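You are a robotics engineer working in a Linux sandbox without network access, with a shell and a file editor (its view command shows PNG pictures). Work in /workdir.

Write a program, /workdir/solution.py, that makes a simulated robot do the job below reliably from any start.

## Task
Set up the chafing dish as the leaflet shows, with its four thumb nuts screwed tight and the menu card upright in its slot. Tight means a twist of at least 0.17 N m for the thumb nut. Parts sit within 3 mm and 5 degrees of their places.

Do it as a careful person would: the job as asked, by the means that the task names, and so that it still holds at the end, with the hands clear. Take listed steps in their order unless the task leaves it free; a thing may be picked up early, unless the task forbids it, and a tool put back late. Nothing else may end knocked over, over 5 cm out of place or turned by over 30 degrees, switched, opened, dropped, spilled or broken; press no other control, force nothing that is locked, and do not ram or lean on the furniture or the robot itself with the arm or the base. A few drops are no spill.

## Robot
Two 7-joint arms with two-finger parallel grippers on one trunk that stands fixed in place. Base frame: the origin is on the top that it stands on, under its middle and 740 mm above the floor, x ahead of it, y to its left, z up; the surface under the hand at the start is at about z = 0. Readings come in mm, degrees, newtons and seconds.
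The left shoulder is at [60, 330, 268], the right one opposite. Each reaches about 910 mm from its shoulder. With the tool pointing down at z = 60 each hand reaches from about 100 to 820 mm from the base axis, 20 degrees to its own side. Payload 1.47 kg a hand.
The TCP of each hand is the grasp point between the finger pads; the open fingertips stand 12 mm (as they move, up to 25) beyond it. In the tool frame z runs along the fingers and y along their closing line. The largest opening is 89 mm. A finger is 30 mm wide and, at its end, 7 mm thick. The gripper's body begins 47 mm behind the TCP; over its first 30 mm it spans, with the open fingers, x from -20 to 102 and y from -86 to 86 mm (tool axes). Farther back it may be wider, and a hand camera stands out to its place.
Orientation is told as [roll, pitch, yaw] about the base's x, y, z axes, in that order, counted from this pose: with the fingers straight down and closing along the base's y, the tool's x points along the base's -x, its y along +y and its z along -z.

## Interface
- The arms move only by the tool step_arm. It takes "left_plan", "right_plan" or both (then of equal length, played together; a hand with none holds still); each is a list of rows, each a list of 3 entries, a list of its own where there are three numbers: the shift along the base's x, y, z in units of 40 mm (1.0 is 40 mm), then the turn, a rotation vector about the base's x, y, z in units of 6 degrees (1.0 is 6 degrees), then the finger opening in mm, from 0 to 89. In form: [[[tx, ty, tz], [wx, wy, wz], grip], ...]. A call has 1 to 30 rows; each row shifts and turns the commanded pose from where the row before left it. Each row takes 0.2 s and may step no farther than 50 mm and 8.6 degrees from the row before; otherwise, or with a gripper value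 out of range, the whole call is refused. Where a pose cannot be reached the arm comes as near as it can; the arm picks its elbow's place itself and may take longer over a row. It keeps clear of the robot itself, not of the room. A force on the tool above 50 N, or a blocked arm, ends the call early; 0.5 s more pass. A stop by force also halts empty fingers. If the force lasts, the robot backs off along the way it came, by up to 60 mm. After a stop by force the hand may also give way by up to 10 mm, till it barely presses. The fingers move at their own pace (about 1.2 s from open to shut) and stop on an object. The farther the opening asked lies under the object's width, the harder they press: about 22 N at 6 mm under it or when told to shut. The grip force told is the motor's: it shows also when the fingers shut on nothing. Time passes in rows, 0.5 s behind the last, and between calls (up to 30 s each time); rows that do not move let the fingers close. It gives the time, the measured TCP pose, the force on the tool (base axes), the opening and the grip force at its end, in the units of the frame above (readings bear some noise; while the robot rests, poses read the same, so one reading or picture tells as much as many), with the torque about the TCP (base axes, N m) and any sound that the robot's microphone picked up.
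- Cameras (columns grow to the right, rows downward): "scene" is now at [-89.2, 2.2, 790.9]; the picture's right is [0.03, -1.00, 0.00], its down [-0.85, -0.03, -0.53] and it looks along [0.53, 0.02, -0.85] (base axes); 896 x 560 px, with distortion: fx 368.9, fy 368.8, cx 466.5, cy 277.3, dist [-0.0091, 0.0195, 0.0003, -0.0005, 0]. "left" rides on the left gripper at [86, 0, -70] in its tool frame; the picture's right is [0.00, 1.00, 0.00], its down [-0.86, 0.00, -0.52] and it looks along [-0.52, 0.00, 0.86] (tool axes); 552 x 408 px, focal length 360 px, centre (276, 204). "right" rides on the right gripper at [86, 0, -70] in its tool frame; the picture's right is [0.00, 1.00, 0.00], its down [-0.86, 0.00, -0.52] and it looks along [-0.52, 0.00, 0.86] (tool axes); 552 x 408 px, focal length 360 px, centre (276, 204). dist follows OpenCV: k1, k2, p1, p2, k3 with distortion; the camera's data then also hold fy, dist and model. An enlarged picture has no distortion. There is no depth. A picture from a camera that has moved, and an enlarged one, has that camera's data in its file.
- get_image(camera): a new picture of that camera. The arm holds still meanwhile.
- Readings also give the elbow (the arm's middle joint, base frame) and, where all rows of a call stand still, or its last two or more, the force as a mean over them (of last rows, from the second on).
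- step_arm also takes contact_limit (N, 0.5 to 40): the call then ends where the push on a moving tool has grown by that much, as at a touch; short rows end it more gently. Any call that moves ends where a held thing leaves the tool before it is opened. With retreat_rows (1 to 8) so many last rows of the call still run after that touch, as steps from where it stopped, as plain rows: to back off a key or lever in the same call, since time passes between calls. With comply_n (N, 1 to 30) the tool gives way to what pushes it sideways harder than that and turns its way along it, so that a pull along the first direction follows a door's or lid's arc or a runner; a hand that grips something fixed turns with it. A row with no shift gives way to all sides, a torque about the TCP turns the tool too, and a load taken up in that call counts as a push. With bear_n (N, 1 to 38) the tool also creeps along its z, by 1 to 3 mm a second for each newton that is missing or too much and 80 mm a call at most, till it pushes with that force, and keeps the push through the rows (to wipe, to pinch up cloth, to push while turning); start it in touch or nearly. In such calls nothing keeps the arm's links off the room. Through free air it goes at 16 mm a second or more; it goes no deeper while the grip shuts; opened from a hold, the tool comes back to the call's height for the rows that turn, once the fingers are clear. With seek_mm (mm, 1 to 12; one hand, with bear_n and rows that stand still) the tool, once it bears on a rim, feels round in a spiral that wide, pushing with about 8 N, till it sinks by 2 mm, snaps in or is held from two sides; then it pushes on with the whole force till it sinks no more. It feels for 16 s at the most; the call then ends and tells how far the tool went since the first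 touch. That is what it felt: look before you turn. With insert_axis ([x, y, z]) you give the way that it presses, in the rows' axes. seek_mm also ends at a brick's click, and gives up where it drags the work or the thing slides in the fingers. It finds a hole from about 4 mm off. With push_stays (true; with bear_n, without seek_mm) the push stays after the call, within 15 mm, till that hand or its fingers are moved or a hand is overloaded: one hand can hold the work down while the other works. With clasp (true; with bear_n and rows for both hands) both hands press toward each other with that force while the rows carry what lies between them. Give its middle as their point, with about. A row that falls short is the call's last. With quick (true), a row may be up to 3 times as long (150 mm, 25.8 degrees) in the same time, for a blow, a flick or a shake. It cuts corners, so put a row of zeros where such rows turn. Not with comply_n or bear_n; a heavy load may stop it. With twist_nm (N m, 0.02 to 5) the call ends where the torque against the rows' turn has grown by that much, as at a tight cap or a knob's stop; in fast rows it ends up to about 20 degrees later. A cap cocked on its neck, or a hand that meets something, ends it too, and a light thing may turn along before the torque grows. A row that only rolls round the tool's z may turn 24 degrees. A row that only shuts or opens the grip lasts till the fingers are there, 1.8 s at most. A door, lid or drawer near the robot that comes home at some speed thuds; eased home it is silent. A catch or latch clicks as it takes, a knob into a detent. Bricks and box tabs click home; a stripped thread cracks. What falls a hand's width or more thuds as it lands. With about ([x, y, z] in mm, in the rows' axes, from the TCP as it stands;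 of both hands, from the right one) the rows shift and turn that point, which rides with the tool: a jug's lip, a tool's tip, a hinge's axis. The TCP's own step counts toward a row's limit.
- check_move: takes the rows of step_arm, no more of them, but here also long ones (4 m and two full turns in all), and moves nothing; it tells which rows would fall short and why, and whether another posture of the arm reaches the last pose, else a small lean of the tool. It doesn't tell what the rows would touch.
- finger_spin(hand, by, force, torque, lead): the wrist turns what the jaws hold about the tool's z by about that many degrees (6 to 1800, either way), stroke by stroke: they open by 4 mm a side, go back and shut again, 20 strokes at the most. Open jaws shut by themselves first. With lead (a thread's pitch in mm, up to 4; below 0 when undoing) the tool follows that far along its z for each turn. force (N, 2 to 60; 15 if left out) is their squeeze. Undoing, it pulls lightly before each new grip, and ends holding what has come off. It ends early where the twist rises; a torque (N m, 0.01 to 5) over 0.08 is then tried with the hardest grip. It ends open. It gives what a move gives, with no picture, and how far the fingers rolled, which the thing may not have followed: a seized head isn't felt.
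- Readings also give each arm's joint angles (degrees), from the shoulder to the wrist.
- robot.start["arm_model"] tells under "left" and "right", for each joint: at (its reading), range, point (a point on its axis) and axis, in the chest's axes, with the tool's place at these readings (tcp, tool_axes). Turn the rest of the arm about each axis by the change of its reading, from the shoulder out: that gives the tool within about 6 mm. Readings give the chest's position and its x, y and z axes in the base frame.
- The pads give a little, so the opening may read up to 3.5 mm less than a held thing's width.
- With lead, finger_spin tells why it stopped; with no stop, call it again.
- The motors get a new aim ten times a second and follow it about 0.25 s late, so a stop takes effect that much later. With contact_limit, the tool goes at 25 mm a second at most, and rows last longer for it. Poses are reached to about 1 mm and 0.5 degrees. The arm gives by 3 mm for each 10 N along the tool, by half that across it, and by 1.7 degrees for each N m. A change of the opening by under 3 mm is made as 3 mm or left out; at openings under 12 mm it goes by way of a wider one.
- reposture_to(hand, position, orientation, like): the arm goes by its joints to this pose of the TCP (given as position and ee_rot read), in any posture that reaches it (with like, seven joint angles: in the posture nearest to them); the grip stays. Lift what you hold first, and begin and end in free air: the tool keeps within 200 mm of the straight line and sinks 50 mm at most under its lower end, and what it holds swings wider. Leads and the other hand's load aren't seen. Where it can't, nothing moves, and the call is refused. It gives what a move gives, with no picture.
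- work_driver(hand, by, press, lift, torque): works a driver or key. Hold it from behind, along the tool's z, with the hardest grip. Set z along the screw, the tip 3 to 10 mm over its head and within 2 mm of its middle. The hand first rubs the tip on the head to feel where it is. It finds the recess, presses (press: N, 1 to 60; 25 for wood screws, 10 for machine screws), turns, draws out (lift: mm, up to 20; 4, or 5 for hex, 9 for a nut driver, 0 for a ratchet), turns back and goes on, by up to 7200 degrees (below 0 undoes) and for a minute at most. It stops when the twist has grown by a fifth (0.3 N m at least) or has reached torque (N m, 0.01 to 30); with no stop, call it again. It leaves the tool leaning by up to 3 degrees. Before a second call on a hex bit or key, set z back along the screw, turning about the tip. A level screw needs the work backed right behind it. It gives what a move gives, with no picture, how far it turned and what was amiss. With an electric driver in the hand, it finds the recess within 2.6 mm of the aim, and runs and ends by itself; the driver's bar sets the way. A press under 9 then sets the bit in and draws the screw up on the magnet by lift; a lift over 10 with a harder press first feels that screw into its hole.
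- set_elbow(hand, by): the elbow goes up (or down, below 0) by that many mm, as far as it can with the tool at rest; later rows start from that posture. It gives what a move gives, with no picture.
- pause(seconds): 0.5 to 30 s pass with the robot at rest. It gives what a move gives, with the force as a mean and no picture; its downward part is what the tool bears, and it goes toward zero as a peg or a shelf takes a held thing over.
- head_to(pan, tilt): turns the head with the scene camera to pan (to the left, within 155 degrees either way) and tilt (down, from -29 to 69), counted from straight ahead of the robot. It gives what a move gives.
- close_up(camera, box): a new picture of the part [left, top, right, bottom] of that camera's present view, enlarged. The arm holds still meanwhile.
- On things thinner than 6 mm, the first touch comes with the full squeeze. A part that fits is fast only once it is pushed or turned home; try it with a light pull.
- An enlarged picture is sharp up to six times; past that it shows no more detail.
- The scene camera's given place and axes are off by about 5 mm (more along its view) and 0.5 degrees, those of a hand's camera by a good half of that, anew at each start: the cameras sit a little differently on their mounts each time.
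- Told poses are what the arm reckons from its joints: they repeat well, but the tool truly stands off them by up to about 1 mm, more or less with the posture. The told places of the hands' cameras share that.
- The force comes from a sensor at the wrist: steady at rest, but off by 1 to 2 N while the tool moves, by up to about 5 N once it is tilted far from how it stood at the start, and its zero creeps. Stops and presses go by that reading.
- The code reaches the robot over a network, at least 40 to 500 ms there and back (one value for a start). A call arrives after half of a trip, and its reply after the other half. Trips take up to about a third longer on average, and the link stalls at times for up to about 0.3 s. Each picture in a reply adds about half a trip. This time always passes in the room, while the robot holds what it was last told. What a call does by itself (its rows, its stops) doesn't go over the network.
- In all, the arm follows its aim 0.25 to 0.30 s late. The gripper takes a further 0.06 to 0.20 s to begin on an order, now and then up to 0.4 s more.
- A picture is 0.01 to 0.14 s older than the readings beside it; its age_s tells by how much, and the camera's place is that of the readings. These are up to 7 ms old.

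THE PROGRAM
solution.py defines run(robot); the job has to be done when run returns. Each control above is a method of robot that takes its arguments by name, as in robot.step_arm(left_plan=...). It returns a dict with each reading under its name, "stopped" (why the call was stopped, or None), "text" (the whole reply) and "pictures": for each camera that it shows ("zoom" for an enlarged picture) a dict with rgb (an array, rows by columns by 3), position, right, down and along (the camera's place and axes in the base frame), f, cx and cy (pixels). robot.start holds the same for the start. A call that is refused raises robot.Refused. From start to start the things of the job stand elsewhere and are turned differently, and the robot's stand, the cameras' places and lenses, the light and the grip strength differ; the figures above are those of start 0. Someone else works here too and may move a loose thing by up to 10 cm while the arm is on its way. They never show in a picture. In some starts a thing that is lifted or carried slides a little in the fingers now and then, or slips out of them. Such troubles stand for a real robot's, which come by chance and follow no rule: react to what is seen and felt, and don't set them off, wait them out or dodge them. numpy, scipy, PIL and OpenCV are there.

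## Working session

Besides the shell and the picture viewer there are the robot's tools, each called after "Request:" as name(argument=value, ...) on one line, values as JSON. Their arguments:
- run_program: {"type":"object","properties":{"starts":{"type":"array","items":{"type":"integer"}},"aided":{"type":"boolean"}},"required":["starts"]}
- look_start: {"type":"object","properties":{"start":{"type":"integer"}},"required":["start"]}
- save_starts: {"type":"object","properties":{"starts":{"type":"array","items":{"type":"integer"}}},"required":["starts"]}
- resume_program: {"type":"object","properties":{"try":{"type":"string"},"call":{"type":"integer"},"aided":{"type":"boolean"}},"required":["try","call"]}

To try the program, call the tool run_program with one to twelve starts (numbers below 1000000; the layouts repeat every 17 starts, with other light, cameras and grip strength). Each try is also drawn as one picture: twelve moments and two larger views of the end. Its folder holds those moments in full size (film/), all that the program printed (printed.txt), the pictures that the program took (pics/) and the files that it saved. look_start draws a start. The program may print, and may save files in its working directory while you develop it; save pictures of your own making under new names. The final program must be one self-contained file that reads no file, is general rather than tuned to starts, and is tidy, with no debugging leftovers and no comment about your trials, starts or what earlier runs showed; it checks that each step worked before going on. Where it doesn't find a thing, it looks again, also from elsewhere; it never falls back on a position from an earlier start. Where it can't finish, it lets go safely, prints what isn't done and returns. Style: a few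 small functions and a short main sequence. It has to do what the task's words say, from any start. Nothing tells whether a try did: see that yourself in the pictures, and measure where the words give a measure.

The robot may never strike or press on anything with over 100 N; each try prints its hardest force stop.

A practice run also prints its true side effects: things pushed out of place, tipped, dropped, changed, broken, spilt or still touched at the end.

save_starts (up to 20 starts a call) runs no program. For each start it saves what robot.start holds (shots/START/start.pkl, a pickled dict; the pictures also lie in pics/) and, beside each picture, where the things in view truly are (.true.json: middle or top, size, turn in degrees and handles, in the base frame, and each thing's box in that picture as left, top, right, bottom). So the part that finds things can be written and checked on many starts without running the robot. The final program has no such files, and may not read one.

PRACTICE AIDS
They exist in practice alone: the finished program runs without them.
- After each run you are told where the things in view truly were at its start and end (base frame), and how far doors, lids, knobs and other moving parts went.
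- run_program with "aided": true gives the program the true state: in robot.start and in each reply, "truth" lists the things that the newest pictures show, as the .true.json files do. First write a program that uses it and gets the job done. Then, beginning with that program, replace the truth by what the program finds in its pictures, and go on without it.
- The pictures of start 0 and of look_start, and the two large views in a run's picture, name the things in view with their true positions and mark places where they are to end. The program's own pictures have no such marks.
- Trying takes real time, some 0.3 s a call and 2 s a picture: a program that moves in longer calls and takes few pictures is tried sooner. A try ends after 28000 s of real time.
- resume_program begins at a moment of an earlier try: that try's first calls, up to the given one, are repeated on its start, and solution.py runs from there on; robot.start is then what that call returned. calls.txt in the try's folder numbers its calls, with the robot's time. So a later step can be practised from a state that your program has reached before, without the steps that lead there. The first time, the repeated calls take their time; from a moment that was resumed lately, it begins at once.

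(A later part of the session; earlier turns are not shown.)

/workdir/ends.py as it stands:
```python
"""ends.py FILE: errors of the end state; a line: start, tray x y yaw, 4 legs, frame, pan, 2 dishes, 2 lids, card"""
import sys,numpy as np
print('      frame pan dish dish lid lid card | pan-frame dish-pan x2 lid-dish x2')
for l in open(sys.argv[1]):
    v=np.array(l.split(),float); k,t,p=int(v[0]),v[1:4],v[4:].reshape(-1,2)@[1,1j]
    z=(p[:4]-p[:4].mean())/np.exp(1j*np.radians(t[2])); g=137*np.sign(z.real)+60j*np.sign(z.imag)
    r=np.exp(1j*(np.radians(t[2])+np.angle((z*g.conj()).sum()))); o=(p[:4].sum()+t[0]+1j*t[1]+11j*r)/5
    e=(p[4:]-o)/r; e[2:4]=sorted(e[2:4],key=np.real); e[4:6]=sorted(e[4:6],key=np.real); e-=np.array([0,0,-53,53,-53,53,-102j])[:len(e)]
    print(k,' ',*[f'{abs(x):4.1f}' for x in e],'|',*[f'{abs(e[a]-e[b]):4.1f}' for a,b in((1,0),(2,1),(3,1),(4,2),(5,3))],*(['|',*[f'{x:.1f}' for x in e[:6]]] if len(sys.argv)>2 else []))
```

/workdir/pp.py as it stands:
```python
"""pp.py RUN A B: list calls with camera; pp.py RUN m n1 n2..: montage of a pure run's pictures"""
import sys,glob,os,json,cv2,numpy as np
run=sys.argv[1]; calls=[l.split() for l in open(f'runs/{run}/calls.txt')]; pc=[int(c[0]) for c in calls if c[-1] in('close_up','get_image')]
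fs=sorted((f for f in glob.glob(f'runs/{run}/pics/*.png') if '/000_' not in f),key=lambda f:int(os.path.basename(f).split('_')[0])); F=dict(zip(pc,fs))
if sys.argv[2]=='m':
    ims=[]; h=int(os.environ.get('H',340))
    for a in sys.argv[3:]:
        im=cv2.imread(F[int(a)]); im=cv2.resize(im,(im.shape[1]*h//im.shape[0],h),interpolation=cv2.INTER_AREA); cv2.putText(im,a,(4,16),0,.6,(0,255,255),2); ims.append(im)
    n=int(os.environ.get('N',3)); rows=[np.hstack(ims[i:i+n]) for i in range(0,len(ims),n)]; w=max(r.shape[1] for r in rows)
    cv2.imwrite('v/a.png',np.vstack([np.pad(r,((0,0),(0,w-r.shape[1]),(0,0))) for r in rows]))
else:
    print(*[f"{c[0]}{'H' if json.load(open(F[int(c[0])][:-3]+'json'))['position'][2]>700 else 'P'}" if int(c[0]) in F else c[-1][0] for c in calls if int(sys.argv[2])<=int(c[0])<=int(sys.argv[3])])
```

Request:
run_program(starts=[294,295,296,297,298,299,300,301,302,303,304,305])

```text
start 294: the program ran to its end; ended at 1591 s after 683 calls; force stops 0; side effects: none; picture: runs/056_start294/film.png
truly, at the start (base frame, mm): burner tray middle [543.0, 113.0, 17.0], turned 91.0 degrees; square leg middle [732.0, -47.0, 66.0], turned 91.0 degrees; square leg middle [732.0, 3.0, 66.0], turned 91.0 degrees; square leg middle [731.0, 53.0, 66.0], turned 91.0 degrees; square leg middle [730.0, 103.0, 66.0], turned 91.0 degrees; fuel can middle [751.0, 449.0, 21.0], turned 85.0 degrees; fuel can middle [759.0, 560.0, 21.0], turned 89.0 degrees; pan frame middle [674.0, -273.0, 6.0], turned 93.0 degrees; water pan middle [476.0, -209.0, 35.0], turned 90.0 degrees; food dish middle [470.0, 366.0, 32.0], turned -180.0 degrees; dish lid middle [601.0, 365.0, 16.0], turned 173.0 degrees; food dish middle [432.0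, 527.0, 32.0], turned 177.0 degrees; dish lid middle [563.0, 560.0, 16.0], turned 179.0 degrees; menu card middle [729.0, 198.0, 33.0], turned 91.0 degrees; thumb nut middle [767.0, 320.0, 10.0], turned 88.0 degrees; thumb nut middle [780.0, 370.0, 10.0], turned 93.0 degrees
truly, at the end (base frame, mm): burner tray middle [543.0, 113.0, 17.0], turned 91.0 degrees; square leg middle [475.0, -25.0, 73.0], turned 90.0 degrees; square leg middle [469.0, 249.0, 73.0], turned -1.0 degrees; square leg middle [595.0, -23.0, 73.0], turned 89.0 degrees; square leg middle [589.0, 251.0, 73.0], turned 89.0 degrees; fuel can middle [531.0, 168.0, 33.0], turned 87.0 degrees; fuel can middle [533.0, 59.0, 33.0], turned 90.0 degrees; pan frame middle [532.0, 113.0, 118.0], turned 92.0 degrees; water pan middle [531.0, 113.0, 116.0], turned 91.0 degrees; food dish middle [534.0, 60.0, 117.0], turned 91.0 degrees; dish lid middle [530.0, 165.0, 157.0], turned 91.0 degrees; food dish middle [531.0, 165.0, 117.0], turned 92.0 degrees; dish lid middle [534.0, 60.0, 157.0], turned 90.0 degrees; menu card middle [634.0, 115.0, 40.0], turned 91.0 degrees; thumb nut middle [469.0, 249.0, 134.0], turned 79.0 degrees; thumb nut middle [475.0, -25.0, 134.0], turned 94.0 degrees
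Trying again: the pan frame is not where it should be

start 295: the program ran to its end; ended at 1837 s after 692 calls; force stops 0; side effects: none; picture: runs/056_start295/film.png
truly, at the start (base frame, mm): burner tray middle [539.0, -94.0, 17.0], turned 133.0 degrees; square leg middle [750.0, -101.0, 66.0], turned 126.0 degrees; square leg middle [720.0, -60.0, 66.0], turned 126.0 degrees; square leg middle [691.0, -20.0, 66.0], turned 126.0 degrees; square leg middle [661.0, 20.0, 66.0], turned 126.0 degrees; fuel can middle [421.0, 266.0, 21.0], turned 160.0 degrees; fuel can middle [350.0, 326.0, 21.0], turned 116.0 degrees; pan frame middle [870.0, -260.0, 6.0], turned 133.0 degrees; water pan middle [695.0, -374.0, 35.0], turned 136.0 degrees; food dish middle [291.0, 8.0, 32.0], turned -141.0 degrees; dish lid middle [384.0, 120.0, 16.0], turned -141.0 degrees; food dish middle [122.0, 78.0, 32.0], turned -135.0 degrees; dish lid middle [224.0, 260.0, 16.0], turned -156.0 degrees; menu card middle [605.0, 97.0, 33.0], turned 126.0 degrees; thumb nut middle [547.0, 185.0, 10.0], turned 153.0 degrees; thumb nut middle [511.0, 230.0, 10.0], turned 117.0 degrees
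truly, at the end (base frame, mm): burner tray middle [539.0, -94.0, 17.0], turned 133.0 degrees; square leg middle [393.0, -43.0, 73.0], turned 41.0 degrees; square leg middle [480.0, 39.0, 73.0], turned 41.0 degrees; square leg middle [669.0, -159.0, 73.0], turned 132.0 degrees; square leg middle [581.0, -242.0, 73.0], turned 132.0 degrees; fuel can middle [569.0, -142.0, 33.0], turned 158.0 degrees; fuel can middle [494.0, -62.0, 33.0], turned 115.0 degrees; pan frame middle [532.0, -101.0, 118.0], turned 133.0 degrees; water pan middle [531.0, -102.0, 116.0], turned 133.0 degrees; food dish middle [567.0, -141.0, 117.0], turned 134.0 degrees; dish lid middle [567.0, -141.0, 157.0], turned 134.0 degrees; food dish middle [494.0, -64.0, 117.0], turned -47.0 degrees; dish lid middle [496.0, -63.0, 157.0], turned 133.0 degrees; menu card middle [605.0, -31.0, 40.0], turned 133.0 degrees; thumb nut middle [480.0, 39.0, 134.0], turned 141.0 degrees; thumb nut middle [393.0, -43.0, 134.0], turned 103.0 degrees

start 296: the program ran to its end; ended at 1755 s after 765 calls; force stops 0; side effects: none; picture: runs/056_start296/film.png
truly, at the start (base frame, mm): burner tray middle [531.0, -95.0, 17.0], turned 136.0 degrees; square leg middle [772.0, -41.0, 66.0], turned 135.0 degrees; square leg middle [737.0, -5.0, 66.0], turned 135.0 degrees; square leg middle [702.0, 30.0, 66.0], turned 135.0 degrees; square leg middle [667.0, 66.0, 66.0], turned 135.0 degrees; fuel can middle [403.0, 254.0, 21.0], turned 138.0 degrees; fuel can middle [341.0, 304.0, 21.0], turned 129.0 degrees; pan frame middle [874.0, -317.0, 6.0], turned 137.0 degrees; water pan middle [697.0, -437.0, 35.0], turned 133.0 degrees; food dish middle [284.0, 10.0, 32.0], turned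 -138.0 degrees; dish lid middle [392.0, 113.0, 16.0], turned -133.0 degrees; food dish middle [114.0, 79.0, 32.0], turned -138.0 degrees; dish lid middle [231.0, 222.0, 16.0], turned -144.0 degrees; menu card middle [600.0, 133.0, 33.0], turned 135.0 degrees; thumb nut middle [538.0, 104.0, 10.0], turned 156.0 degrees; thumb nut middle [536.0, 198.0, 10.0], turned 154.0 degrees
truly, at the end (base frame, mm): burner tray middle [531.0, -95.0, 17.0], turned 136.0 degrees; square leg middle [383.0, -52.0, 73.0], turned 45.0 degrees; square leg middle [664.0, -154.0, 73.0], turned 135.0 degrees; square leg middle [581.0, -241.0, 73.0], turned 134.0 degrees; square leg middle [465.0, 35.0, 73.0], turned 135.0 degrees; fuel can middle [564.0, -141.0, 33.0], turned 140.0 degrees; fuel can middle [484.0, -66.0, 33.0], turned 136.0 degrees; pan frame middle [524.0, -105.0, 118.0], turned 137.0 degrees; water pan middle [524.0, -104.0, 116.0], turned 137.0 degrees; food dish middle [563.0, -140.0, 117.0], turned 137.0 degrees; dish lid middle [485.0, -67.0, 157.0], turned 136.0 degrees; food dish middle [485.0, -68.0, 117.0], turned -44.0 degrees; dish lid middle [563.0, -140.0, 157.0], turned 137.0 degrees; menu card middle [593.0, -29.0, 40.0], turned 136.0 degrees; thumb nut middle [383.0, -52.0, 134.0], turned 152.0 degrees; thumb nut middle [465.0, 35.0, 134.0], turned 146.0 degrees
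Trying again: the fuel can has slipped
Trying again: the menu card has slipped

start 297: the program ran to its end; ended at 1768 s after 726 calls; force stops 0; side effects: none; picture: runs/056_start297/film.png
truly, at the start (base frame, mm): burner tray middle [566.0, -86.0, 17.0], turned 140.0 degrees; square leg middle [767.0, -67.0, 66.0], turned 135.0 degrees; square leg middle [732.0, -32.0, 66.0], turned 135.0 degrees; square leg middle [697.0, 4.0, 66.0], turned 135.0 degrees; square leg middle [661.0, 39.0, 66.0], turned 135.0 degrees; fuel can middle [402.0, 227.0, 21.0], turned 135.0 degrees; fuel can middle [334.0, 356.0, 21.0], turned 111.0 degrees; pan frame middle [866.0, -264.0, 6.0], turned 138.0 degrees; water pan middle [727.0, -404.0, 35.0], turned 134.0 degrees; food dish middle [284.0, -8.0, 32.0], turned -141.0 degrees; dish lid middle [364.0, 99.0, 16.0], turned -132.0 degrees; food dish middle [122.0, 113.0, 32.0], turned -158.0 degrees; dish lid middle [218.0, 254.0, 16.0], turned -151.0 degrees; menu card middle [594.0, 106.0, 33.0], turned 135.0 degrees; thumb nut middle [553.0, 190.0, 10.0], turned 131.0 degrees; thumb nut middle [505.0, 217.0, 10.0], turned 126.0 degrees
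truly, at the end (base frame, mm): burner tray middle [540.0, -116.0, 17.0], turned 140.0 degrees; square leg middle [389.0, -83.0, 73.0], turned 48.0 degrees; square leg middle [466.0, 10.0, 73.0], turned 48.0 degrees; square leg middle [677.0, -166.0, 73.0], turned 139.0 degrees; square leg middle [600.0, -258.0, 73.0], turned 138.0 degrees; fuel can middle [575.0, -158.0, 33.0], turned 117.0 degrees; fuel can middle [491.0, -90.0, 33.0], turned 117.0 degrees; pan frame middle [533.0, -124.0, 118.0], turned 141.0 degrees; water pan middle [533.0, -124.0, 116.0], turned 141.0 degrees; food dish middle [574.0, -157.0, 117.0], turned 140.0 degrees; dish lid middle [575.0, -157.0, 157.0], turned 140.0 degrees; food dish middle [491.0, -90.0, 117.0], turned 140.0 degrees; dish lid middle [493.0, -90.0, 157.0], turned 140.0 degrees; menu card middle [598.0, -45.0, 40.0], turned 140.0 degrees; thumb nut middle [389.0, -83.0, 134.0], turned 111.0 degrees; thumb nut middle [466.0, 10.0, 134.0], turned 114.0 degrees
Trying again: the fuel can has slipped

start 298: the program ran to its end; ended at 1721 s after 759 calls; force stops 0; side effects: none; picture: runs/056_start298/film.png
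truly, at the start (base frame, mm): burner tray middle [528.0, -102.0, 17.0], turned 128.0 degrees; square leg middle [759.0, -58.0, 66.0], turned 131.0 degrees; square leg middle [726.0, -20.0, 66.0], turned 131.0 degrees; square leg middle [694.0, 17.0, 66.0], turned 131.0 degrees; square leg middle [661.0, 55.0, 66.0], turned 131.0 degrees; fuel can middle [438.0, 278.0, 21.0], turned 126.0 degrees; fuel can middle [298.0, 343.0, 21.0], turned 174.0 degrees; pan frame middle [890.0, -272.0, 6.0], turned 138.0 degrees; water pan middle [714.0, -397.0, 35.0], turned 138.0 degrees; food dish middle [275.0, 17.0, 32.0], turned -133.0 degrees; dish lid middle [388.0, 115.0, 16.0], turned -135.0 degrees; food dish middle [95.0, 70.0, 32.0], turned -138.0 degrees; dish lid middle [225.0, 212.0, 16.0], turned -143.0 degrees; menu card middle [599.0, 127.0, 33.0], turned 131.0 degrees; thumb nut middle [527.0, 188.0, 10.0], turned 146.0 degrees; thumb nut middle [487.0, 232.0, 10.0], turned 157.0 degrees
truly, at the end (base frame, mm): burner tray middle [528.0, -102.0, 17.0], turned 128.0 degrees; square leg middle [388.0, -37.0, 73.0], turned -144.0 degrees; square leg middle [556.0, -254.0, 73.0], turned 126.0 degrees; square leg middle [482.0, 36.0, 73.0], turned 126.0 degrees; square leg middle [651.0, -180.0, 73.0], turned 126.0 degrees; fuel can middle [553.0, -151.0, 33.0], turned 120.0 degrees; pan frame middle [520.0, -109.0, 118.0], turned 128.0 degrees; water pan middle [519.0, -108.0, 116.0], turned 128.0 degrees; food dish middle [552.0, -150.0, 117.0], turned -52.0 degrees; dish lid middle [486.0, -65.0, 157.0], turned -52.0 degrees; food dish middle [488.0, -67.0, 117.0], turned -52.0 degrees; dish lid middle [551.0, -149.0, 157.0], turned 128.0 degrees;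 menu card middle [599.0, -45.0, 40.0], turned 128.0 degrees; thumb nut middle [482.0, 36.0, 134.0], turned 144.0 degrees; thumb nut middle [388.0, -37.0, 134.0], turned 128.0 degrees; thumb nut middle [651.0, -180.0, 134.0], turned 99.0 degrees
Trying again: the pan frame has slipped

start 299: the program ran to its end; ended at 1962 s after 781 calls; force stops 0; side effects: none; picture: runs/056_start299/film.png
truly, at the start (base frame, mm): burner tray middle [573.0, -90.0, 17.0], turned 135.0 degrees; square leg middle [788.0, -50.0, 66.0], turned 142.0 degrees; square leg middle [749.0, -19.0, 66.0], turned 142.0 degrees; square leg middle [710.0, 12.0, 66.0], turned 142.0 degrees; square leg middle [671.0, 43.0, 66.0], turned 142.0 degrees; fuel can middle [432.0, 260.0, 21.0], turned 133.0 degrees; fuel can middle [358.0, 349.0, 21.0], turned 140.0 degrees; pan frame middle [903.0, -290.0, 6.0], turned 136.0 degrees; water pan middle [723.0, -409.0, 35.0], turned 135.0 degrees; food dish middle [298.0, -7.0, 32.0], turned -129.0 degrees; dish lid middle [406.0, 105.0, 16.0], turned -143.0 degrees; food dish middle [151.0, 120.0, 32.0], turned -151.0 degrees; dish lid middle [285.0, 237.0, 16.0], turned -141.0 degrees; menu card middle [596.0, 102.0, 33.0], turned 142.0 degrees; thumb nut middle [529.0, 200.0, 10.0], turned 146.0 degrees; thumb nut middle [487.0, 226.0, 10.0], turned 138.0 degrees
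truly, at the end (base frame, mm): burner tray middle [546.0, -118.0, 17.0], turned 135.0 degrees; square leg middle [400.0, -71.0, 73.0], turned 43.0 degrees; square leg middle [485.0, 13.0, 73.0], turned -137.0 degrees; square leg middle [592.0, -266.0, 73.0], turned 132.0 degrees; square leg middle [677.0, -182.0, 73.0], turned 133.0 degrees; fuel can middle [577.0, -166.0, 33.0], turned 163.0 degrees; fuel can middle [499.0, -88.0, 33.0], turned 149.0 degrees; pan frame middle [539.0, -127.0, 118.0], turned 135.0 degrees; water pan middle [539.0, -127.0, 116.0], turned 135.0 degrees; food dish middle [575.0, -164.0, 117.0], turned -45.0 degrees; dish lid middle [575.0, -164.0, 157.0], turned 135.0 degrees; food dish middle [500.0, -89.0, 117.0], turned -45.0 degrees; dish lid middle [502.0, -89.0, 157.0], turned 135.0 degrees; menu card middle [611.0, -54.0, 40.0], turned 135.0 degrees; thumb nut middle [485.0, 13.0, 134.0], turned 134.0 degrees; thumb nut middle [400.0, -71.0, 134.0], turned 135.0 degrees
Trying again: the fuel can is not where it should be
Trying again: the dish lid has slipped
Trying again: the menu card has slipped

start 300: the program ran to its end; ended at 1060 s after 530 calls; force stops 0; side effects: cd leg0 on the floor; picture: runs/056_start300/film.png
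truly, at the start (base frame, mm): burner tray middle [539.0, -98.0, 17.0], turned 134.0 degrees; square leg middle [747.0, -74.0, 66.0], turned 133.0 degrees; square leg middle [713.0, -37.0, 66.0], turned 133.0 degrees; square leg middle [679.0, 0.0, 66.0], turned 133.0 degrees; square leg middle [645.0, 37.0, 66.0], turned 133.0 degrees; fuel can middle [398.0, 247.0, 21.0], turned 144.0 degrees; fuel can middle [365.0, 353.0, 21.0], turned 134.0 degrees; pan frame middle [887.0, -310.0, 6.0], turned 131.0 degrees; water pan middle [716.0, -428.0, 35.0], turned 134.0 degrees; food dish middle [269.0, -7.0, 32.0], turned -131.0 degrees; dish lid middle [374.0, 101.0, 16.0], turned -146.0 degrees; food dish middle [131.0, 132.0, 32.0], turned -151.0 degrees; dish lid middle [248.0, 208.0, 16.0], turned -135.0 degrees; menu card middle [581.0, 107.0, 33.0], turned 133.0 degrees; thumb nut middle [529.0, 198.0, 10.0], turned 143.0 degrees; thumb nut middle [480.0, 239.0, 10.0], turned 127.0 degrees
truly, at the end (base frame, mm): burner tray middle [539.0, -98.0, 17.0], turned 134.0 degrees; square leg middle [926.0, 71.0, -732.0], turned -110.0 degrees; square leg middle [582.0, -246.0, 73.0], turned 134.0 degrees; square leg middle [480.0, 35.0, 73.0], turned 134.0 degrees; square leg middle [669.0, -164.0, 73.0], turned 133.0 degrees; fuel can middle [570.0, -146.0, 33.0], turned 142.0 degrees; fuel can middle [493.0, -67.0, 33.0], turned 125.0 degrees; pan frame middle [887.0, -310.0, 6.0], turned 131.0 degrees; water pan middle [716.0, -428.0, 35.0], turned 134.0 degrees; food dish middle [269.0, -7.0, 32.0], turned -131.0 degrees; dish lid middle [374.0, 101.0, 16.0], turned -146.0 degrees; food dish middle [131.0, 132.0, 32.0], turned -151.0 degrees; dish lid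 middle [248.0, 208.0, 16.0], turned -135.0 degrees; menu card middle [581.0, 107.0, 33.0], turned 133.0 degrees; thumb nut middle [529.0, 198.0, 10.0], turned 143.0 degrees; thumb nut middle [480.0, 239.0, 10.0], turned 127.0 degrees
Trying again: the fuel can is not where it should be
Trying again: the fuel can is not where it should be
Trying again: the fuel can is not where it should be
Trying again: the fuel can is not where it should be
Trying again: the leg has slipped
Trying again: the leg can't be found
Trying again: the leg can't be found
Trying again: the leg can't be found
Trying again: the leg can't be found
Trying again: the leg can't be found
Trying again: the leg can't be found
Giving up: the leg doesn't get into its place
Not in place: leg, pan frame, thumb nut, thumb nut, thumb nut, thumb nut, water pan, food dish, food dish, dish lid, dish lid, menu card

start 301: the program ran to its end; ended at 1862 s after 852 calls; force stops 0; side effects: none; picture: runs/056_start301/film.png
truly, at the start (base frame, mm): burner tray middle [530.0, -110.0, 17.0], turned 144.0 degrees; square leg middle [770.0, -49.0, 66.0], turned 136.0 degrees; square leg middle [735.0, -14.0, 66.0], turned 136.0 degrees; square leg middle [699.0, 21.0, 66.0], turned 136.0 degrees; square leg middle [663.0, 56.0, 66.0], turned 136.0 degrees; fuel can middle [432.0, 276.0, 21.0], turned 147.0 degrees; fuel can middle [347.0, 340.0, 21.0], turned 142.0 degrees; pan frame middle [894.0, -260.0, 6.0], turned 133.0 degrees; water pan middle [696.0, -395.0, 35.0], turned 130.0 degrees; food dish middle [272.0, 6.0, 32.0], turned -122.0 degrees; dish lid middle [396.0, 126.0, 16.0], turned -135.0 degrees; food dish middle [173.0, 154.0, 32.0], turned -130.0 degrees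; dish lid middle [267.0, 251.0, 16.0], turned -133.0 degrees; menu card middle [595.0, 122.0, 33.0], turned 136.0 degrees; thumb nut middle [538.0, 188.0, 10.0], turned 155.0 degrees; thumb nut middle [484.0, 213.0, 10.0], turned 130.0 degrees
truly, at the end (base frame, mm): burner tray middle [529.0, -111.0, 17.0], turned 144.0 degrees; square leg middle [377.0, -87.0, 73.0], turned 52.0 degrees; square leg middle [669.0, -153.0, 73.0], turned 142.0 degrees; square leg middle [448.0, 10.0, 73.0], turned 142.0 degrees; square leg middle [598.0, -249.0, 73.0], turned 142.0 degrees; fuel can middle [568.0, -153.0, 33.0], turned -140.0 degrees; fuel can middle [479.0, -87.0, 33.0], turned 135.0 degrees; pan frame middle [522.0, -120.0, 118.0], turned 143.0 degrees; water pan middle [523.0, -121.0, 116.0], turned 144.0 degrees; food dish middle [564.0, -151.0, 117.0], turned 143.0 degrees; dish lid middle [564.0, -152.0, 157.0], turned 144.0 degrees; food dish middle [478.0, -88.0, 117.0], turned 144.0 degrees; dish lid middle [480.0, -90.0, 157.0], turned 143.0 degrees; menu card middle [584.0, -38.0, 40.0], turned 144.0 degrees; thumb nut middle [669.0, -153.0, 134.0], turned 155.0 degrees; thumb nut middle [448.0, 10.0, 134.0], turned 113.0 degrees
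Trying again: the fuel can has slipped
Trying again: the left hand was stopped: stopped in row 2 (left hand): the force on the tool changed by as much as was asked; the commanded pose now lies on the row's line, as far along as the tool got
Trying again: the water pan has slipped
Trying again: the dish lid has slipped

start 302: the program ran to its end; ended at 1765 s after 769 calls; force stops 0; side effects: none; picture: runs/056_start302/film.png
truly, at the start (base frame, mm): burner tray middle [551.0, 93.0, 17.0], turned 84.0 degrees; square leg middle [711.0, -41.0, 66.0], turned 89.0 degrees; square leg middle [713.0, 9.0, 66.0], turned 89.0 degrees; square leg middle [714.0, 59.0, 66.0], turned 89.0 degrees; square leg middle [715.0, 109.0, 66.0], turned 89.0 degrees; fuel can middle [733.0, 432.0, 21.0], turned 87.0 degrees; fuel can middle [728.0, 564.0, 21.0], turned 87.0 degrees; pan frame middle [675.0, -245.0, 6.0], turned 90.0 degrees; water pan middle [467.0, -260.0, 35.0], turned 93.0 degrees; food dish middle [458.0, 351.0, 32.0], turned -175.0 degrees; dish lid middle [597.0, 359.0, 16.0], turned -171.0 degrees; food dish middle [353.0, 524.0, 32.0], turned 157.0 degrees; dish lid middle [605.0, 551.0, 16.0], turned -166.0 degrees; menu card middle [718.0, 204.0, 33.0], turned 89.0 degrees; thumb nut middle [756.0, 310.0, 10.0], turned 96.0 degrees; thumb nut middle [769.0, 371.0, 10.0], turned 101.0 degrees
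truly, at the end (base frame, mm): burner tray middle [513.0, 96.0, 17.0], turned 84.0 degrees; square leg middle [457.0, 239.0, 73.0], turned 82.0 degrees; square leg middle [428.0, -33.0, 73.0], turned 82.0 degrees; square leg middle [547.0, -46.0, 73.0], turned 82.0 degrees; square leg middle [576.0, 227.0, 73.0], turned 82.0 degrees; fuel can middle [508.0, 151.0, 33.0], turned 82.0 degrees; fuel can middle [496.0, 43.0, 33.0], turned 81.0 degrees; pan frame middle [502.0, 97.0, 118.0], turned 84.0 degrees; water pan middle [502.0, 98.0, 116.0], turned 84.0 degrees; food dish middle [496.0, 45.0, 117.0], turned -96.0 degrees; dish lid middle [498.0, 44.0, 157.0], turned -96.0 degrees; food dish middle [505.0, 150.0, 117.0], turned 84.0 degrees; dish lid middle [507.0, 150.0, 157.0], turned -96.0 degrees; menu card middle [603.0, 86.0, 40.0], turned 84.0 degrees; thumb nut middle [457.0, 239.0, 134.0], turned 84.0 degrees; thumb nut middle [428.0, -33.0, 134.0], turned 84.0 degrees
Trying again: the leg doesn't go in
Trying again: the water pan is not where it should be

start 303: the program ran to its end; ended at 1649 s after 712 calls; force stops 0; side effects: none; picture: runs/056_start303/film.png
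truly, at the start (base frame, mm): burner tray middle [537.0, -117.0, 17.0], turned 131.0 degrees; square leg middle [742.0, -69.0, 66.0], turned 128.0 degrees; square leg middle [711.0, -30.0, 66.0], turned 128.0 degrees; square leg middle [680.0, 10.0, 66.0], turned 128.0 degrees; square leg middle [650.0, 49.0, 66.0], turned 128.0 degrees; fuel can middle [422.0, 282.0, 21.0], turned 137.0 degrees; fuel can middle [344.0, 365.0, 21.0], turned 129.0 degrees; pan frame middle [900.0, -285.0, 6.0], turned 135.0 degrees; water pan middle [709.0, -410.0, 35.0], turned 142.0 degrees; food dish middle [317.0, 17.0, 32.0], turned -137.0 degrees; dish lid middle [385.0, 97.0, 16.0], turned -135.0 degrees; food dish middle [177.0, 133.0, 32.0], turned -130.0 degrees; dish lid middle [282.0, 240.0, 16.0], turned -126.0 degrees; menu card middle [591.0, 124.0, 33.0], turned 128.0 degrees; thumb nut middle [523.0, 189.0, 10.0], turned 137.0 degrees; thumb nut middle [505.0, 233.0, 10.0], turned 131.0 degrees
truly, at the end (base frame, mm): burner tray middle [537.0, -117.0, 17.0], turned 131.0 degrees; square leg middle [394.0, -60.0, 73.0], turned 129.0 degrees; square leg middle [485.0, 19.0, 73.0], turned 129.0 degrees; square leg middle [573.0, -268.0, 73.0], turned 41.0 degrees; square leg middle [664.0, -189.0, 73.0], turned 130.0 degrees; fuel can middle [564.0, -166.0, 33.0], turned 132.0 degrees; fuel can middle [494.0, -83.0, 33.0], turned 125.0 degrees; pan frame middle [530.0, -125.0, 118.0], turned 131.0 degrees; water pan middle [530.0, -124.0, 116.0], turned 131.0 degrees; food dish middle [494.0, -85.0, 117.0], turned -48.0 degrees; dish lid middle [494.0, -85.0, 157.0], turned -49.0 degrees; food dish middle [565.0, -165.0, 117.0], turned -50.0 degrees; dish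 lid middle [565.0, -166.0, 157.0], turned -49.0 degrees; menu card middle [606.0, -58.0, 40.0], turned 131.0 degrees; thumb nut middle [485.0, 19.0, 134.0], turned 130.0 degrees; thumb nut middle [394.0, -60.0, 134.0], turned 121.0 degrees
Trying again: the pan frame has slipped
Trying again: the pan frame is not where it should be

start 304: the program ran to its end; ended at 106 s after 32 calls; force stops 0; side effects: none; picture: runs/056_start304/film.png
truly, at the start (base frame, mm): burner tray middle [545.0, -101.0, 17.0], turned 133.0 degrees; square leg middle [782.0, -59.0, 66.0], turned 144.0 degrees; square leg middle [742.0, -30.0, 66.0], turned 144.0 degrees; square leg middle [701.0, -1.0, 66.0], turned 144.0 degrees; fuel can middle [427.0, 259.0, 21.0], turned 123.0 degrees; fuel can middle [362.0, 341.0, 21.0], turned 120.0 degrees; pan frame middle [872.0, -249.0, 6.0], turned 136.0 degrees; water pan middle [717.0, -405.0, 35.0], turned 127.0 degrees; food dish middle [294.0, 28.0, 32.0], turned -140.0 degrees; dish lid middle [386.0, 123.0, 16.0], turned -143.0 degrees; food dish middle [131.0, 147.0, 32.0], turned -111.0 degrees; dish lid middle [251.0, 241.0, 16.0], turned -143.0 degrees; menu card middle [585.0, 86.0, 32.0], turned 144.0 degrees; thumb nut middle [558.0, 186.0, 10.0], turned 126.0 degrees; thumb nut middle [498.0, 200.0, 10.0], turned 141.0 degrees; thumb nut middle [507.0, 134.0, 10.0], turned 103.0 degrees
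truly, at the end (base frame, mm): burner tray middle [545.0, -101.0, 17.0], turned 133.0 degrees; square leg middle [782.0, -59.0, 66.0], turned 144.0 degrees; square leg middle [742.0, -30.0, 66.0], turned 144.0 degrees; square leg middle [701.0, -1.0, 66.0], turned 144.0 degrees; square leg middle [660.0, 28.0, 66.0], turned 144.0 degrees; fuel can middle [427.0, 259.0, 21.0], turned 123.0 degrees; fuel can middle [362.0, 341.0, 21.0], turned 120.0 degrees; pan frame middle [872.0, -249.0, 6.0], turned 136.0 degrees; water pan middle [717.0, -405.0, 35.0], turned 127.0 degrees; food dish middle [294.0, 28.0, 32.0], turned -140.0 degrees; dish lid middle [386.0, 123.0, 16.0], turned -143.0 degrees; food dish middle [131.0, 147.0, 32.0], turned -111.0 degrees; dish lid middle [251.0, 241.0, 16.0], turned -143.0 degrees; menu card middle [585.0, 86.0, 32.0], turned 144.0 degrees; thumb nut middle [558.0, 186.0, 10.0], turned 126.0 degrees; thumb nut middle [498.0, 200.0, 10.0], turned 141.0 degrees
Giving up: the cameras can't be calibrated on the burner tray
Not in place: fuel can, leg, pan frame, thumb nut, water pan, food dish, dish lid, menu card

start 305: the program ran to its end; ended at 1755 s after 705 calls; force stops 0; side effects: none; picture: runs/056_start305/film.png
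truly, at the start (base frame, mm): burner tray middle [549.0, -81.0, 17.0], turned 140.0 degrees; square leg middle [789.0, -56.0, 66.0], turned 137.0 degrees; square leg middle [753.0, -22.0, 66.0], turned 137.0 degrees; square leg middle [716.0, 13.0, 66.0], turned 137.0 degrees; square leg middle [679.0, 47.0, 66.0], turned 137.0 degrees; fuel can middle [434.0, 281.0, 21.0], turned 145.0 degrees; fuel can middle [319.0, 341.0, 21.0], turned 140.0 degrees; pan frame middle [903.0, -270.0, 6.0], turned 133.0 degrees; water pan middle [710.0, -404.0, 35.0], turned 133.0 degrees; food dish middle [298.0, 32.0, 32.0], turned -131.0 degrees; dish lid middle [388.0, 115.0, 16.0], turned -135.0 degrees; food dish middle [122.0, 143.0, 32.0], turned -116.0 degrees; dish lid middle [237.0, 267.0, 16.0], turned -145.0 degrees; menu card middle [610.0, 111.0, 33.0], turned 137.0 degrees; thumb nut middle [533.0, 192.0, 10.0], turned 161.0 degrees; thumb nut middle [488.0, 219.0, 10.0], turned 156.0 degrees
truly, at the end (base frame, mm): burner tray middle [549.0, -81.0, 17.0], turned 140.0 degrees; square leg middle [398.0, -47.0, 73.0], turned 48.0 degrees; square leg middle [476.0, 45.0, 73.0], turned -132.0 degrees; square leg middle [685.0, -133.0, 73.0], turned 138.0 degrees; square leg middle [607.0, -224.0, 73.0], turned 138.0 degrees; fuel can middle [583.0, -125.0, 33.0], turned 150.0 degrees; fuel can middle [500.0, -54.0, 33.0], turned 144.0 degrees; pan frame middle [542.0, -90.0, 118.0], turned 140.0 degrees; water pan middle [542.0, -90.0, 116.0], turned 140.0 degrees; food dish middle [583.0, -124.0, 117.0], turned 140.0 degrees; dish lid middle [584.0, -125.0, 157.0], turned 140.0 degrees; food dish middle [500.0, -55.0, 117.0], turned 140.0 degrees; dish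 lid middle [502.0, -55.0, 157.0], turned 140.0 degrees; menu card middle [608.0, -12.0, 40.0], turned 140.0 degrees; thumb nut middle [476.0, 45.0, 134.0], turned 153.0 degrees; thumb nut middle [398.0, -47.0, 134.0], turned 143.0 degrees
Trying again: the water pan has slipped
Trying again: the menu card has slipped
```

```bash
cd /workdir && export OMP_NUM_THREADS=1 && cat > e056.txt <<'EOF'
294 543 113 91 475 -25 469 249 595 -23 589 251 532 113 531 113 534 60 531 165 530 165 534 60 634 115
295 539 -94 133 393 -43 480 39 669 -159 581 -242 532 -101 531 -102 567 -141 494 -64 567 -141 496 -63 605 -31
296 531 -95 136 383 -52 664 -154 581 -241 465 35 524 -105 524 -104 563 -140 485 -68 485 -67 563 -140 593 -29
297 540 -116 140 389 -83 466 10 677 -166 600 -258 533 -124 533 -124 574 -157 491 -90 575 -157 493 -90 598 -45
298 528 -102 128 388 -37 556 -254 482 36 651 -180 520 -109 519 -108 552 -150 488 -67 486 -65 551 -149 599 -45
299 546 -118 135 400 -71 485 13 592 -266 677 -182 539 -127 539 -127 575 -164 500 -89 575 -164 502 -89 611 -54
301 529 -111 144 377 -87 669 -153 448 10 598 -249 522 -120 523 -121 564 -151 478 -88 564 -152 480 -90 584 -38
302 513 96 84 457 239 428 -33 547 -46 576 227 502 97 502 98 496 45 505 150 498 44 507 150 603 86
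303 537 -117 131 394 -60 485 19 573 -268 664 -189 530 -125 530 -124 494 -85 565 -165 494 -85 565 -166 606 -58
305 549 -81 140 398 -47 476 45 685 -133 607 -224 542 -90 542 -90 583 -124 500 -55 584 -125 502 -55 608 -12
EOF
python ends.py e056.txt v; python pp.py 056_start300 150 300
```

```text
      frame pan dish dish lid lid card | pan-frame dish-pan x2 lid-dish x2
294    0.0  1.0  0.9  0.9  0.9  1.3  0.1 |  1.0  1.9  1.5  0.0  1.0 | 0.0-0.0j 0.1+1.0j 0.0-0.9j -0.9-0.1j 0.0-0.9j -0.9+0.9j
295    1.2  0.7  1.3  1.2  1.3  1.7  0.2 |  1.4  0.7  0.7  0.0  2.2 | -0.6-1.1j -0.6+0.3j -0.7+1.0j -0.6+1.0j -0.7+1.0j -1.3-1.1j
296    2.1  1.2  1.4  1.5  1.4  0.6  0.6 |  1.0  0.8  0.8  0.0  1.0 | -1.9+1.0j -1.2+0.2j -1.3-0.6j -1.1+1.0j -1.3-0.6j -0.5+0.3j
297    0.3  0.3  1.2  1.3  1.7  0.9  0.9 |  0.0  0.9  1.3  1.0  2.0 | 0.2-0.2j 0.2-0.2j 0.6-1.1j 1.2+0.5j -0.2-1.7j -0.3-0.8j
298    0.8  0.8  0.6  1.3  1.8  2.1  1.3 |  1.4  0.5  1.8  1.4  2.8 | -0.6-0.4j 0.8-0.3j 0.3-0.5j -0.8-1.0j 1.7-0.3j 2.0-0.6j
299    0.9  0.9  0.6  1.3  0.6  0.9  0.8 |  0.0  1.4  1.8  0.0  2.0 | -0.9+0.1j -0.9+0.1j 0.5+0.4j 0.6+1.2j 0.5+0.4j -0.8-0.3j
301    0.9  1.2  1.6  2.2  1.8  1.6  0.8 |  1.4  2.2  2.8  1.0  2.8 | 0.6+0.7j -0.8+0.9j 1.4+0.8j 2.0+1.0j 0.8+1.6j -0.8+1.4j
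302    0.2  1.2  1.0  2.7  1.6  0.8  0.4 |  1.0  0.5  2.7  2.2  2.0 | 0.2+0.0j 1.2+0.1j 0.8+0.5j 0.2+2.6j 0.0-1.6j 0.4+0.7j
303    1.2  1.2  1.5  0.8  2.0  0.8  0.3 |  1.0  0.9  1.8  1.0  0.0 | -1.1-0.4j -0.4-1.1j -1.3-0.8j -0.3+0.7j -2.0-0.2j -0.3+0.7j
305    0.5  0.5  1.0  1.2  2.3  0.9  0.4 |  0.0  0.7  1.8  1.4  2.0 | -0.5-0.0j -0.5-0.0j -0.8-0.7j 1.1+0.5j -2.2-0.6j -0.4-0.8j
r 151P r r 154P r s r r s 160P s 162P s s 165P s r r r s s s s r r s 177H 178H r r 181P r 183P r r 186P r s r r r s 193P s 195P s s 198P s r r r r r 205P 206P 207H s 209P 210P 211H s s s s s s s 219P 220H r s 223H r s 226P s 228P s s 231P s r r 235P 236P 237H s 239P 240P 241H s s s s s 247P 248H r s 251H r s 254P s 256P s s 259P s r r r 264P 265P 266H s 268P 269P 270H s s s s s s s s s 280P 281H r s 284H r s 287P s 289P s s 292P s r r 296P 297P 298H s 300P
```

View /workdir/runs/056_start300/film.png

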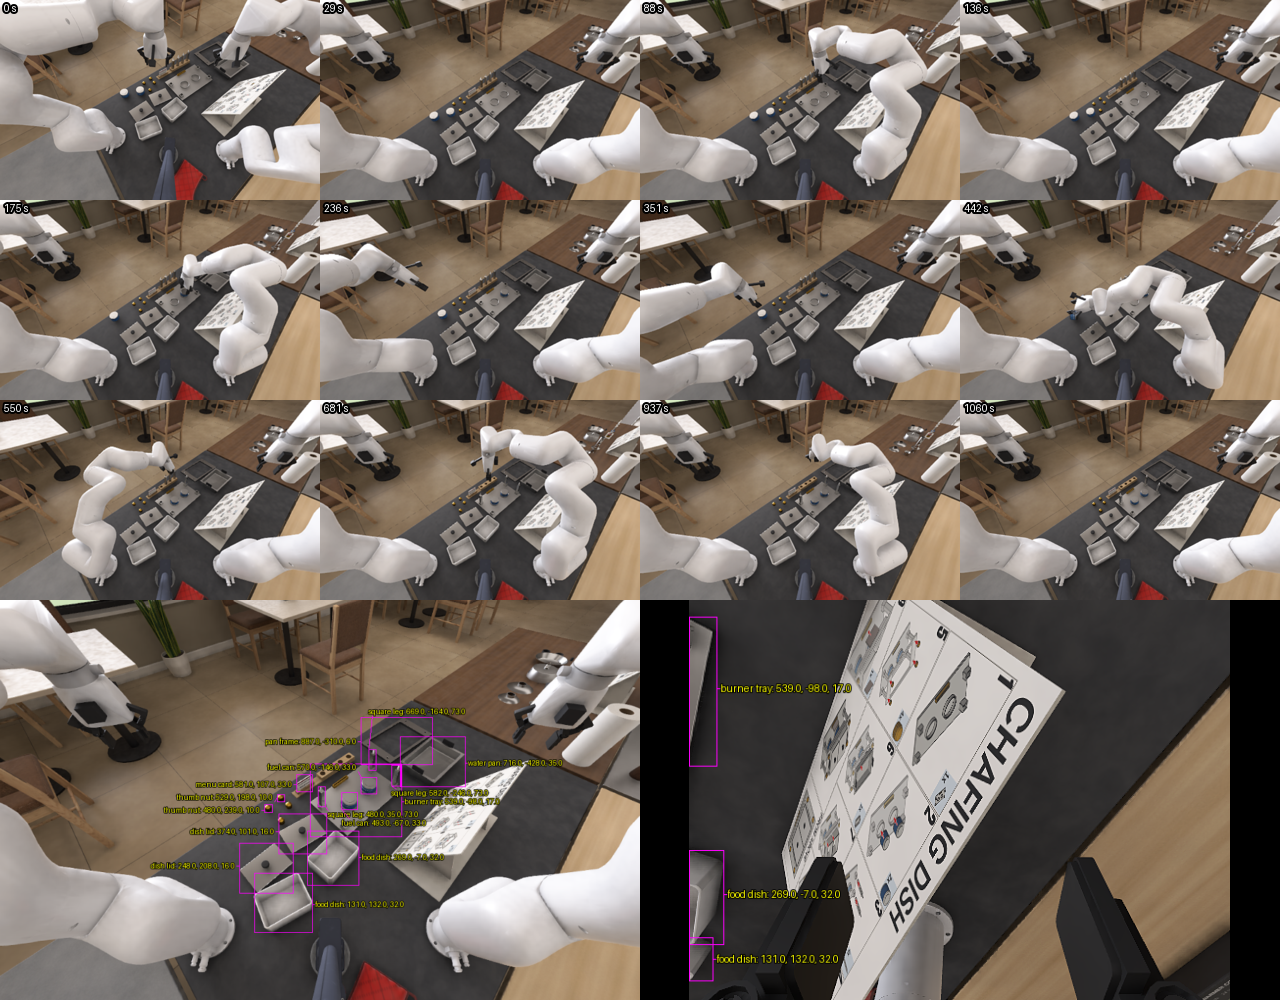

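```bash
cd /workdir && python pp.py 056_start300 40 150; python pp.py 056_start300 300 340; sed -n 305,330p runs/056_start300/calls.txt | tr '\n' ';'; cat src/e_robot.py
```

```text
s 41H 42H 43H 44H 45H 46H 47H 48H r r s 52P s 54P s s 57P s r r 61P 62P 63H s 65P 66P 67H s s s s s 73P 74H r s 77H r s 80P s 82P s s s r s 88H 89H r r 92P r 94P r r 97P r s r r s 103P r r s 107H 108H r r 111P r 113P r r 116P r s r r s 122P r r s 126H 127H r r 130P r 132P r r 135P r s r r s 141P r r s 145H 146H r r 149P r
300P 301P 302H s s s s s 308P 309H r s 312H r s 315P s 317P s s 320P s r r s r s 327H 328H r r 331P r r 334P r 336P r s 339H r
305 611.3 s step_arm;306 612.9 s step_arm;307 614.6 s step_arm;308 615.0 s close_up;309 615.7 s close_up;310 618.8 s reposture_to;311 621.0 s step_arm;312 621.4 s close_up;313 624.7 s reposture_to;314 625.7 s step_arm;315 626.1 s close_up;316 627.5 s step_arm;317 627.9 s close_up;318 631.7 s step_arm;319 633.4 s step_arm;320 633.8 s close_up;321 636.2 s step_arm;322 637.5 s reposture_to;323 639.6 s reposture_to;324 641.8 s step_arm;325 644.6 s reposture_to;326 647.5 s step_arm;327 647.9 s close_up;328 648.5 s close_up;329 651.6 s reposture_to;330 654.3 s reposture_to;# ---------------------------------------------------------------- the robot

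SWIVELS = (0, -20, 20, -30, -40, 40, -50, -60, 60)
STRIDE = np.array([60, 90, 70, 90, 50, 70, 110])     # the most that each joint turns in one move
PARKED = np.array([26, -16, -45, 105, -11, 85, 0.0])


@dataclass
class Access:
    """A way to a tool pose: the posture in which the arm arrives over it."""
    cost: float
    joints: np.ndarray


class Arm:
    def __init__(self, cell, name):
        self.cell, self.name, self.side = cell, name, SIDES[name]
        self.mount, self.opening, self.width = EYE, 89, 0
        self.load, self.carried = None, EYE             # the part in the hand, and its pose in the tool's frame

    def read(self, what):
        return np.array(self.cell.state[f"{self.name}_{what}"], float)

    @property
    def tool(self):
        return pose(*self.read("position"), *self.read("ee_rot")[::-1]) @ DOWN

    @property
    def joints(self):
        return self.read("joint angles")

    @property
    def gap(self):
        return float(self.read("finger_gap"))

    @property
    def solids(self):
        balls = placed_balls(self.side, self.joints, np.vstack([ARM_BALLS, hand_balls(self.gap)[-8:]]))
        return [(shifted(EYE, *centre), np.full(3, 0.8 * radius)) for centre, radius in zip(*balls)]

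    @property
    def fingers(self):
        return finger_solids(self.tool, self.gap)

    def room(self, but=()):
        others = [solid for arm in self.cell.arms if arm is not self for solid in arm.solids]
        return Room(FURNITURE + others + self.cell.solids(but=(self.load, *but)))

    def order(self, control, **arguments):
        reply = self.cell.call(control, **{name: value for name, value in arguments.items() if value is not None})
        if self.load:
            self.load.pose = self.tool @ self.carried
            if self.gap < self.width - 2.5:
                raise Trouble(f"the {self.load.kind.name} has slipped")
        return reply

    def slide(self, T, gap=None, pace=20, pivot=None, **options):
        """Takes the tool to pose T, the TCP or `pivot` going straight; tells why it was stopped, if it was."""
        self.opening = self.opening if gap is None else float(np.clip(gap, 0, 89))
        shift, turn = T[:3, 3] - self.tool[:3, 3], turn_between(self.tool, T)
        count = int(np.clip(np.ceil(max(norm(shift) / pace, norm(turn) / 3)), 1, 30))
        if pivot is not None:
            shift, options["about"] = apply(T @ inv(self.tool), pivot) - pivot, (pivot - self.tool[:3, 3]).tolist()
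        rows = [[(shift / 40 / count).tolist(), (turn / 6 / count).tolist(), self.opening]] * count
        return self.order("step_arm", **{f"{self.name}_plan": rows}, **options)["stopped"]

    def stay(self, count=1, gap=None, **options):
        """Rows that stand still, to work the fingers or to press."""
        self.opening = self.opening if gap is None else float(np.clip(gap, 0, 89))
        rows = [[[0, 0, 0], [0, 0, 0], self.opening]] * count
        return self.order("step_arm", **{f"{self.name}_plan": rows}, **options)

    def access(self, T, gap, rise, room, margin=0.3):
        """The best posture for coming down to tool pose T from `rise` above it; None if there is none."""
        hand, play, ways = hand_balls(gap), np.inf, []
        for height in np.unique(np.linspace(0, rise, 5)):
            play = min(play, room.clearance(apply(backed(T, height), hand[:, 1:4]), hand[:, 4]))
            if play <= margin:
                return None
        for swivel in SWIVELS:
            low = solve_joints(self.side, T, swivel)
            high = None if low is None else solve_joints(self.side, backed(T, rise), swivel, low)
            if high is not None:
                free = min(room.clearance(*placed_balls(self.side, joints, ARM_BALLS)) for joints in (low, high))
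                strain = max(0, 65 - min(low[3], high[3])) + max(0, abs(low[6]) - 120) / 3 + max(0, 30 - low[5])
                cramp = 6 * max(0, 2.5 - play) + max(0, 40 - free) / 2 + 8 * max(0, 12 - free)
                if free > -6:
                    ways.append(Access(abs(swivel) / 4 + strain / 2 + cramp, high))
                if free > 40:
                    break
        return min(ways, key=lambda way: way.cost, default=None)

    def route(self, goal):
        """Postures that lead from here to `goal`, with the hand and its load well clear of things; None if none do."""
        room, start = self.room(), self.joints
        hand = np.vstack([hand_balls(self.gap)] + ([load_balls(self.load.kind, self.carried)] if self.load else []))
        lifts = sorted(product((0, 3, 7, 12, 22, 40), repeat=2), key=sum)
        for margin, rolls_late, (first, last) in product((25, 12, 3, -8), (False, True), lifts):
            balls = np.vstack([ARM_BALLS + [0, 0, 0, 0, min(margin, 0)], hand + [0, 0, 0, 0, max(margin, 1)]])
            unrolled = np.r_[goal[:6], start[6]] if rolls_late else goal
            path = [start, raised(start, first), raised(unrolled, last), raised(goal, last), goal]
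            steps = list(enumerate(postures_along(path, [2.5] * 6 + [8])[:-1]))
            caught = room.clearance(*placed_balls(self.side, start, balls)) - 3 if margin < 0 else 0
            if all(room.clearance(*placed_balls(self.side, joints, balls)) > min(0, caught + 2 * i)
                   for i, joints in steps[::3] + steps):
                return postures_along(path, STRIDE)
        return None

    def reposture(self, joints, halvings=2):
        """Goes to the posture, in halves if the robot finds no way there in one go."""
        T = link_frames(self.side, joints)[TOOL]
        angles = Rotation.from_matrix((T @ DOWN)[:3, :3]).as_euler("xyz", degrees=True)
        try:
            stopped = self.order("reposture_to", hand=self.name, position=T[:3, 3].tolist(),
                                 orientation=angles.tolist(), like=joints.tolist())["stopped"]
            if stopped:
                raise Trouble(f"the {self.name} arm was stopped: {stopped}")
        except Refusal:
            if not halvings:
                raise
            for half in ((self.joints + joints) / 2, joints):
                self.reposture(half, halvings - 1)

    def travel(self, goal):
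        route = self.route(goal)
        if route is None:
            raise Trouble(f"the {self.name} arm has no free path")
        for joints in route:
            self.reposture(joints)

    @property
    def parked(self):
        return distance(self.tool, link_frames(self.side, PARKED)[TOOL]) < 10

    def park(self):
        if not self.parked:
            self.travel(PARKED)
            self.stay(gap=max(self.opening, 70))

    def look(self, points=None):
        """A picture from this hand, enlarged on the points if any are given."""
        box = zoom_box(self.tool @ CAMERA, 360, np.array([276, 204]), np.array([552, 408]), points)
        data = self.order("close_up", camera=self.name, box=box)["pictures"]["zoom"]
        return Picture(data, self.mount, self.fingers)

    def viewpoint(self, point, span, yaws=range(0, 360, 30), facing=(0, 0, 0)):
        """A posture that has the camera look down at the point from `span` away; None if there is none."""
        room, ways = self.room(), []
        for slant, yaw in product((15, 30, 0, 45), yaws):
            eye = pose(*point, yaw, 31.1 - slant) @ DOWN @ CAMERA
            eye[:3, 3] = point - span * eye[:3, 2]
            way = self.access(eye @ inv(CAMERA), 89, 0, room)
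            if way and room.clearance(*placed_balls(self.side, way.joints, hand_balls(89))) > 25:
                poor_view = abs(slant - 15) / 2 - 15 * pose(yaw=yaw)[:3, 0] @ facing
                ways.append((way.cost + poor_view + abs(way.joints - self.joints).max() / 20, way.joints))
        ways = sorted(ways, key=itemgetter(0))[:4]
        return next((joints for _, joints in ways if self.route(joints) is not None), None)


def zoom_box(eye, f, centre, size, points):
    """The part of a camera's view that holds the points."""
    if points is None:
        return [0, 0, *size.tolist()]
    local = apply(inv(eye), points)
    pixels = (local[:, :2] / np.maximum(local[:, 2:], 1) * f + centre).clip(0, size)
    half = size / 2 * np.clip(((np.ptp(pixels, axis=0) + 16) / size).max(), 0.25, 1)
    middle = ((pixels.min(0) + pixels.max(0)) / 2).clip(half, size - half)
    return [*(middle - half).tolist(), *(middle + half).tolist()]


class Cell:
    """The robot, and what it knows of the things on the table."""

    def __init__(self, robot):
        self.robot, self.state, self.parts = robot, dict(robot.start), []
        self.arms = [Arm(self, name) for name in SIDES]
        self.mount, self.head = EYE, robot.start["pictures"]["scene"]
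        self.before = None                              # the last picture of the table with nothing amiss
        self.spots = []                                 # the loose parts as they stood at first

    def call(self, control, **arguments):
        try:
            reply = getattr(self.robot, control)(**arguments)
        except self.robot.Refused as refusal:
            raise Refusal(f"{control} was refused: {refusal}") from None
        self.state.update(reply)
        return reply

    @property
    def tray(self):
        return self.of(TRAY)[0]

    def of(self, kind):
        return [part for part in self.parts if part.kind is kind]

    def group(self, part):
        """The parts that move as one with this part, the lowest first."""
        return [part.root] + [other for other in self.parts if other.base and other.root is part.root]

    def solids(self, but=()):
        return [solid for part in self.parts if part not in but for solid in part.solids]

    def park(self, but=None):
        for arm in self.arms:
            if arm is not but:
                arm.park()

    def look(self, points):
        """A picture from the head, enlarged on the points."""
        head = self.head
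        box = zoom_box(from_axes(head["right"], head["down"], head["along"], head["position"]), head["f"],
                       np.array([head["cx"], head["cy"]]), np.array(head["rgb"].shape[1::-1]), points)
        data = self.call("close_up", camera="scene", box=box)["pictures"]["zoom"]
        return Picture(data, self.mount, [solid for arm in self.arms for solid in arm.solids + arm.fingers])
```

```bash
cd /workdir && N=4 H=290 python pp.py 056_start300 m 80 82 89 92 103 122 141 160 320 327
```

```text
(no output)
```

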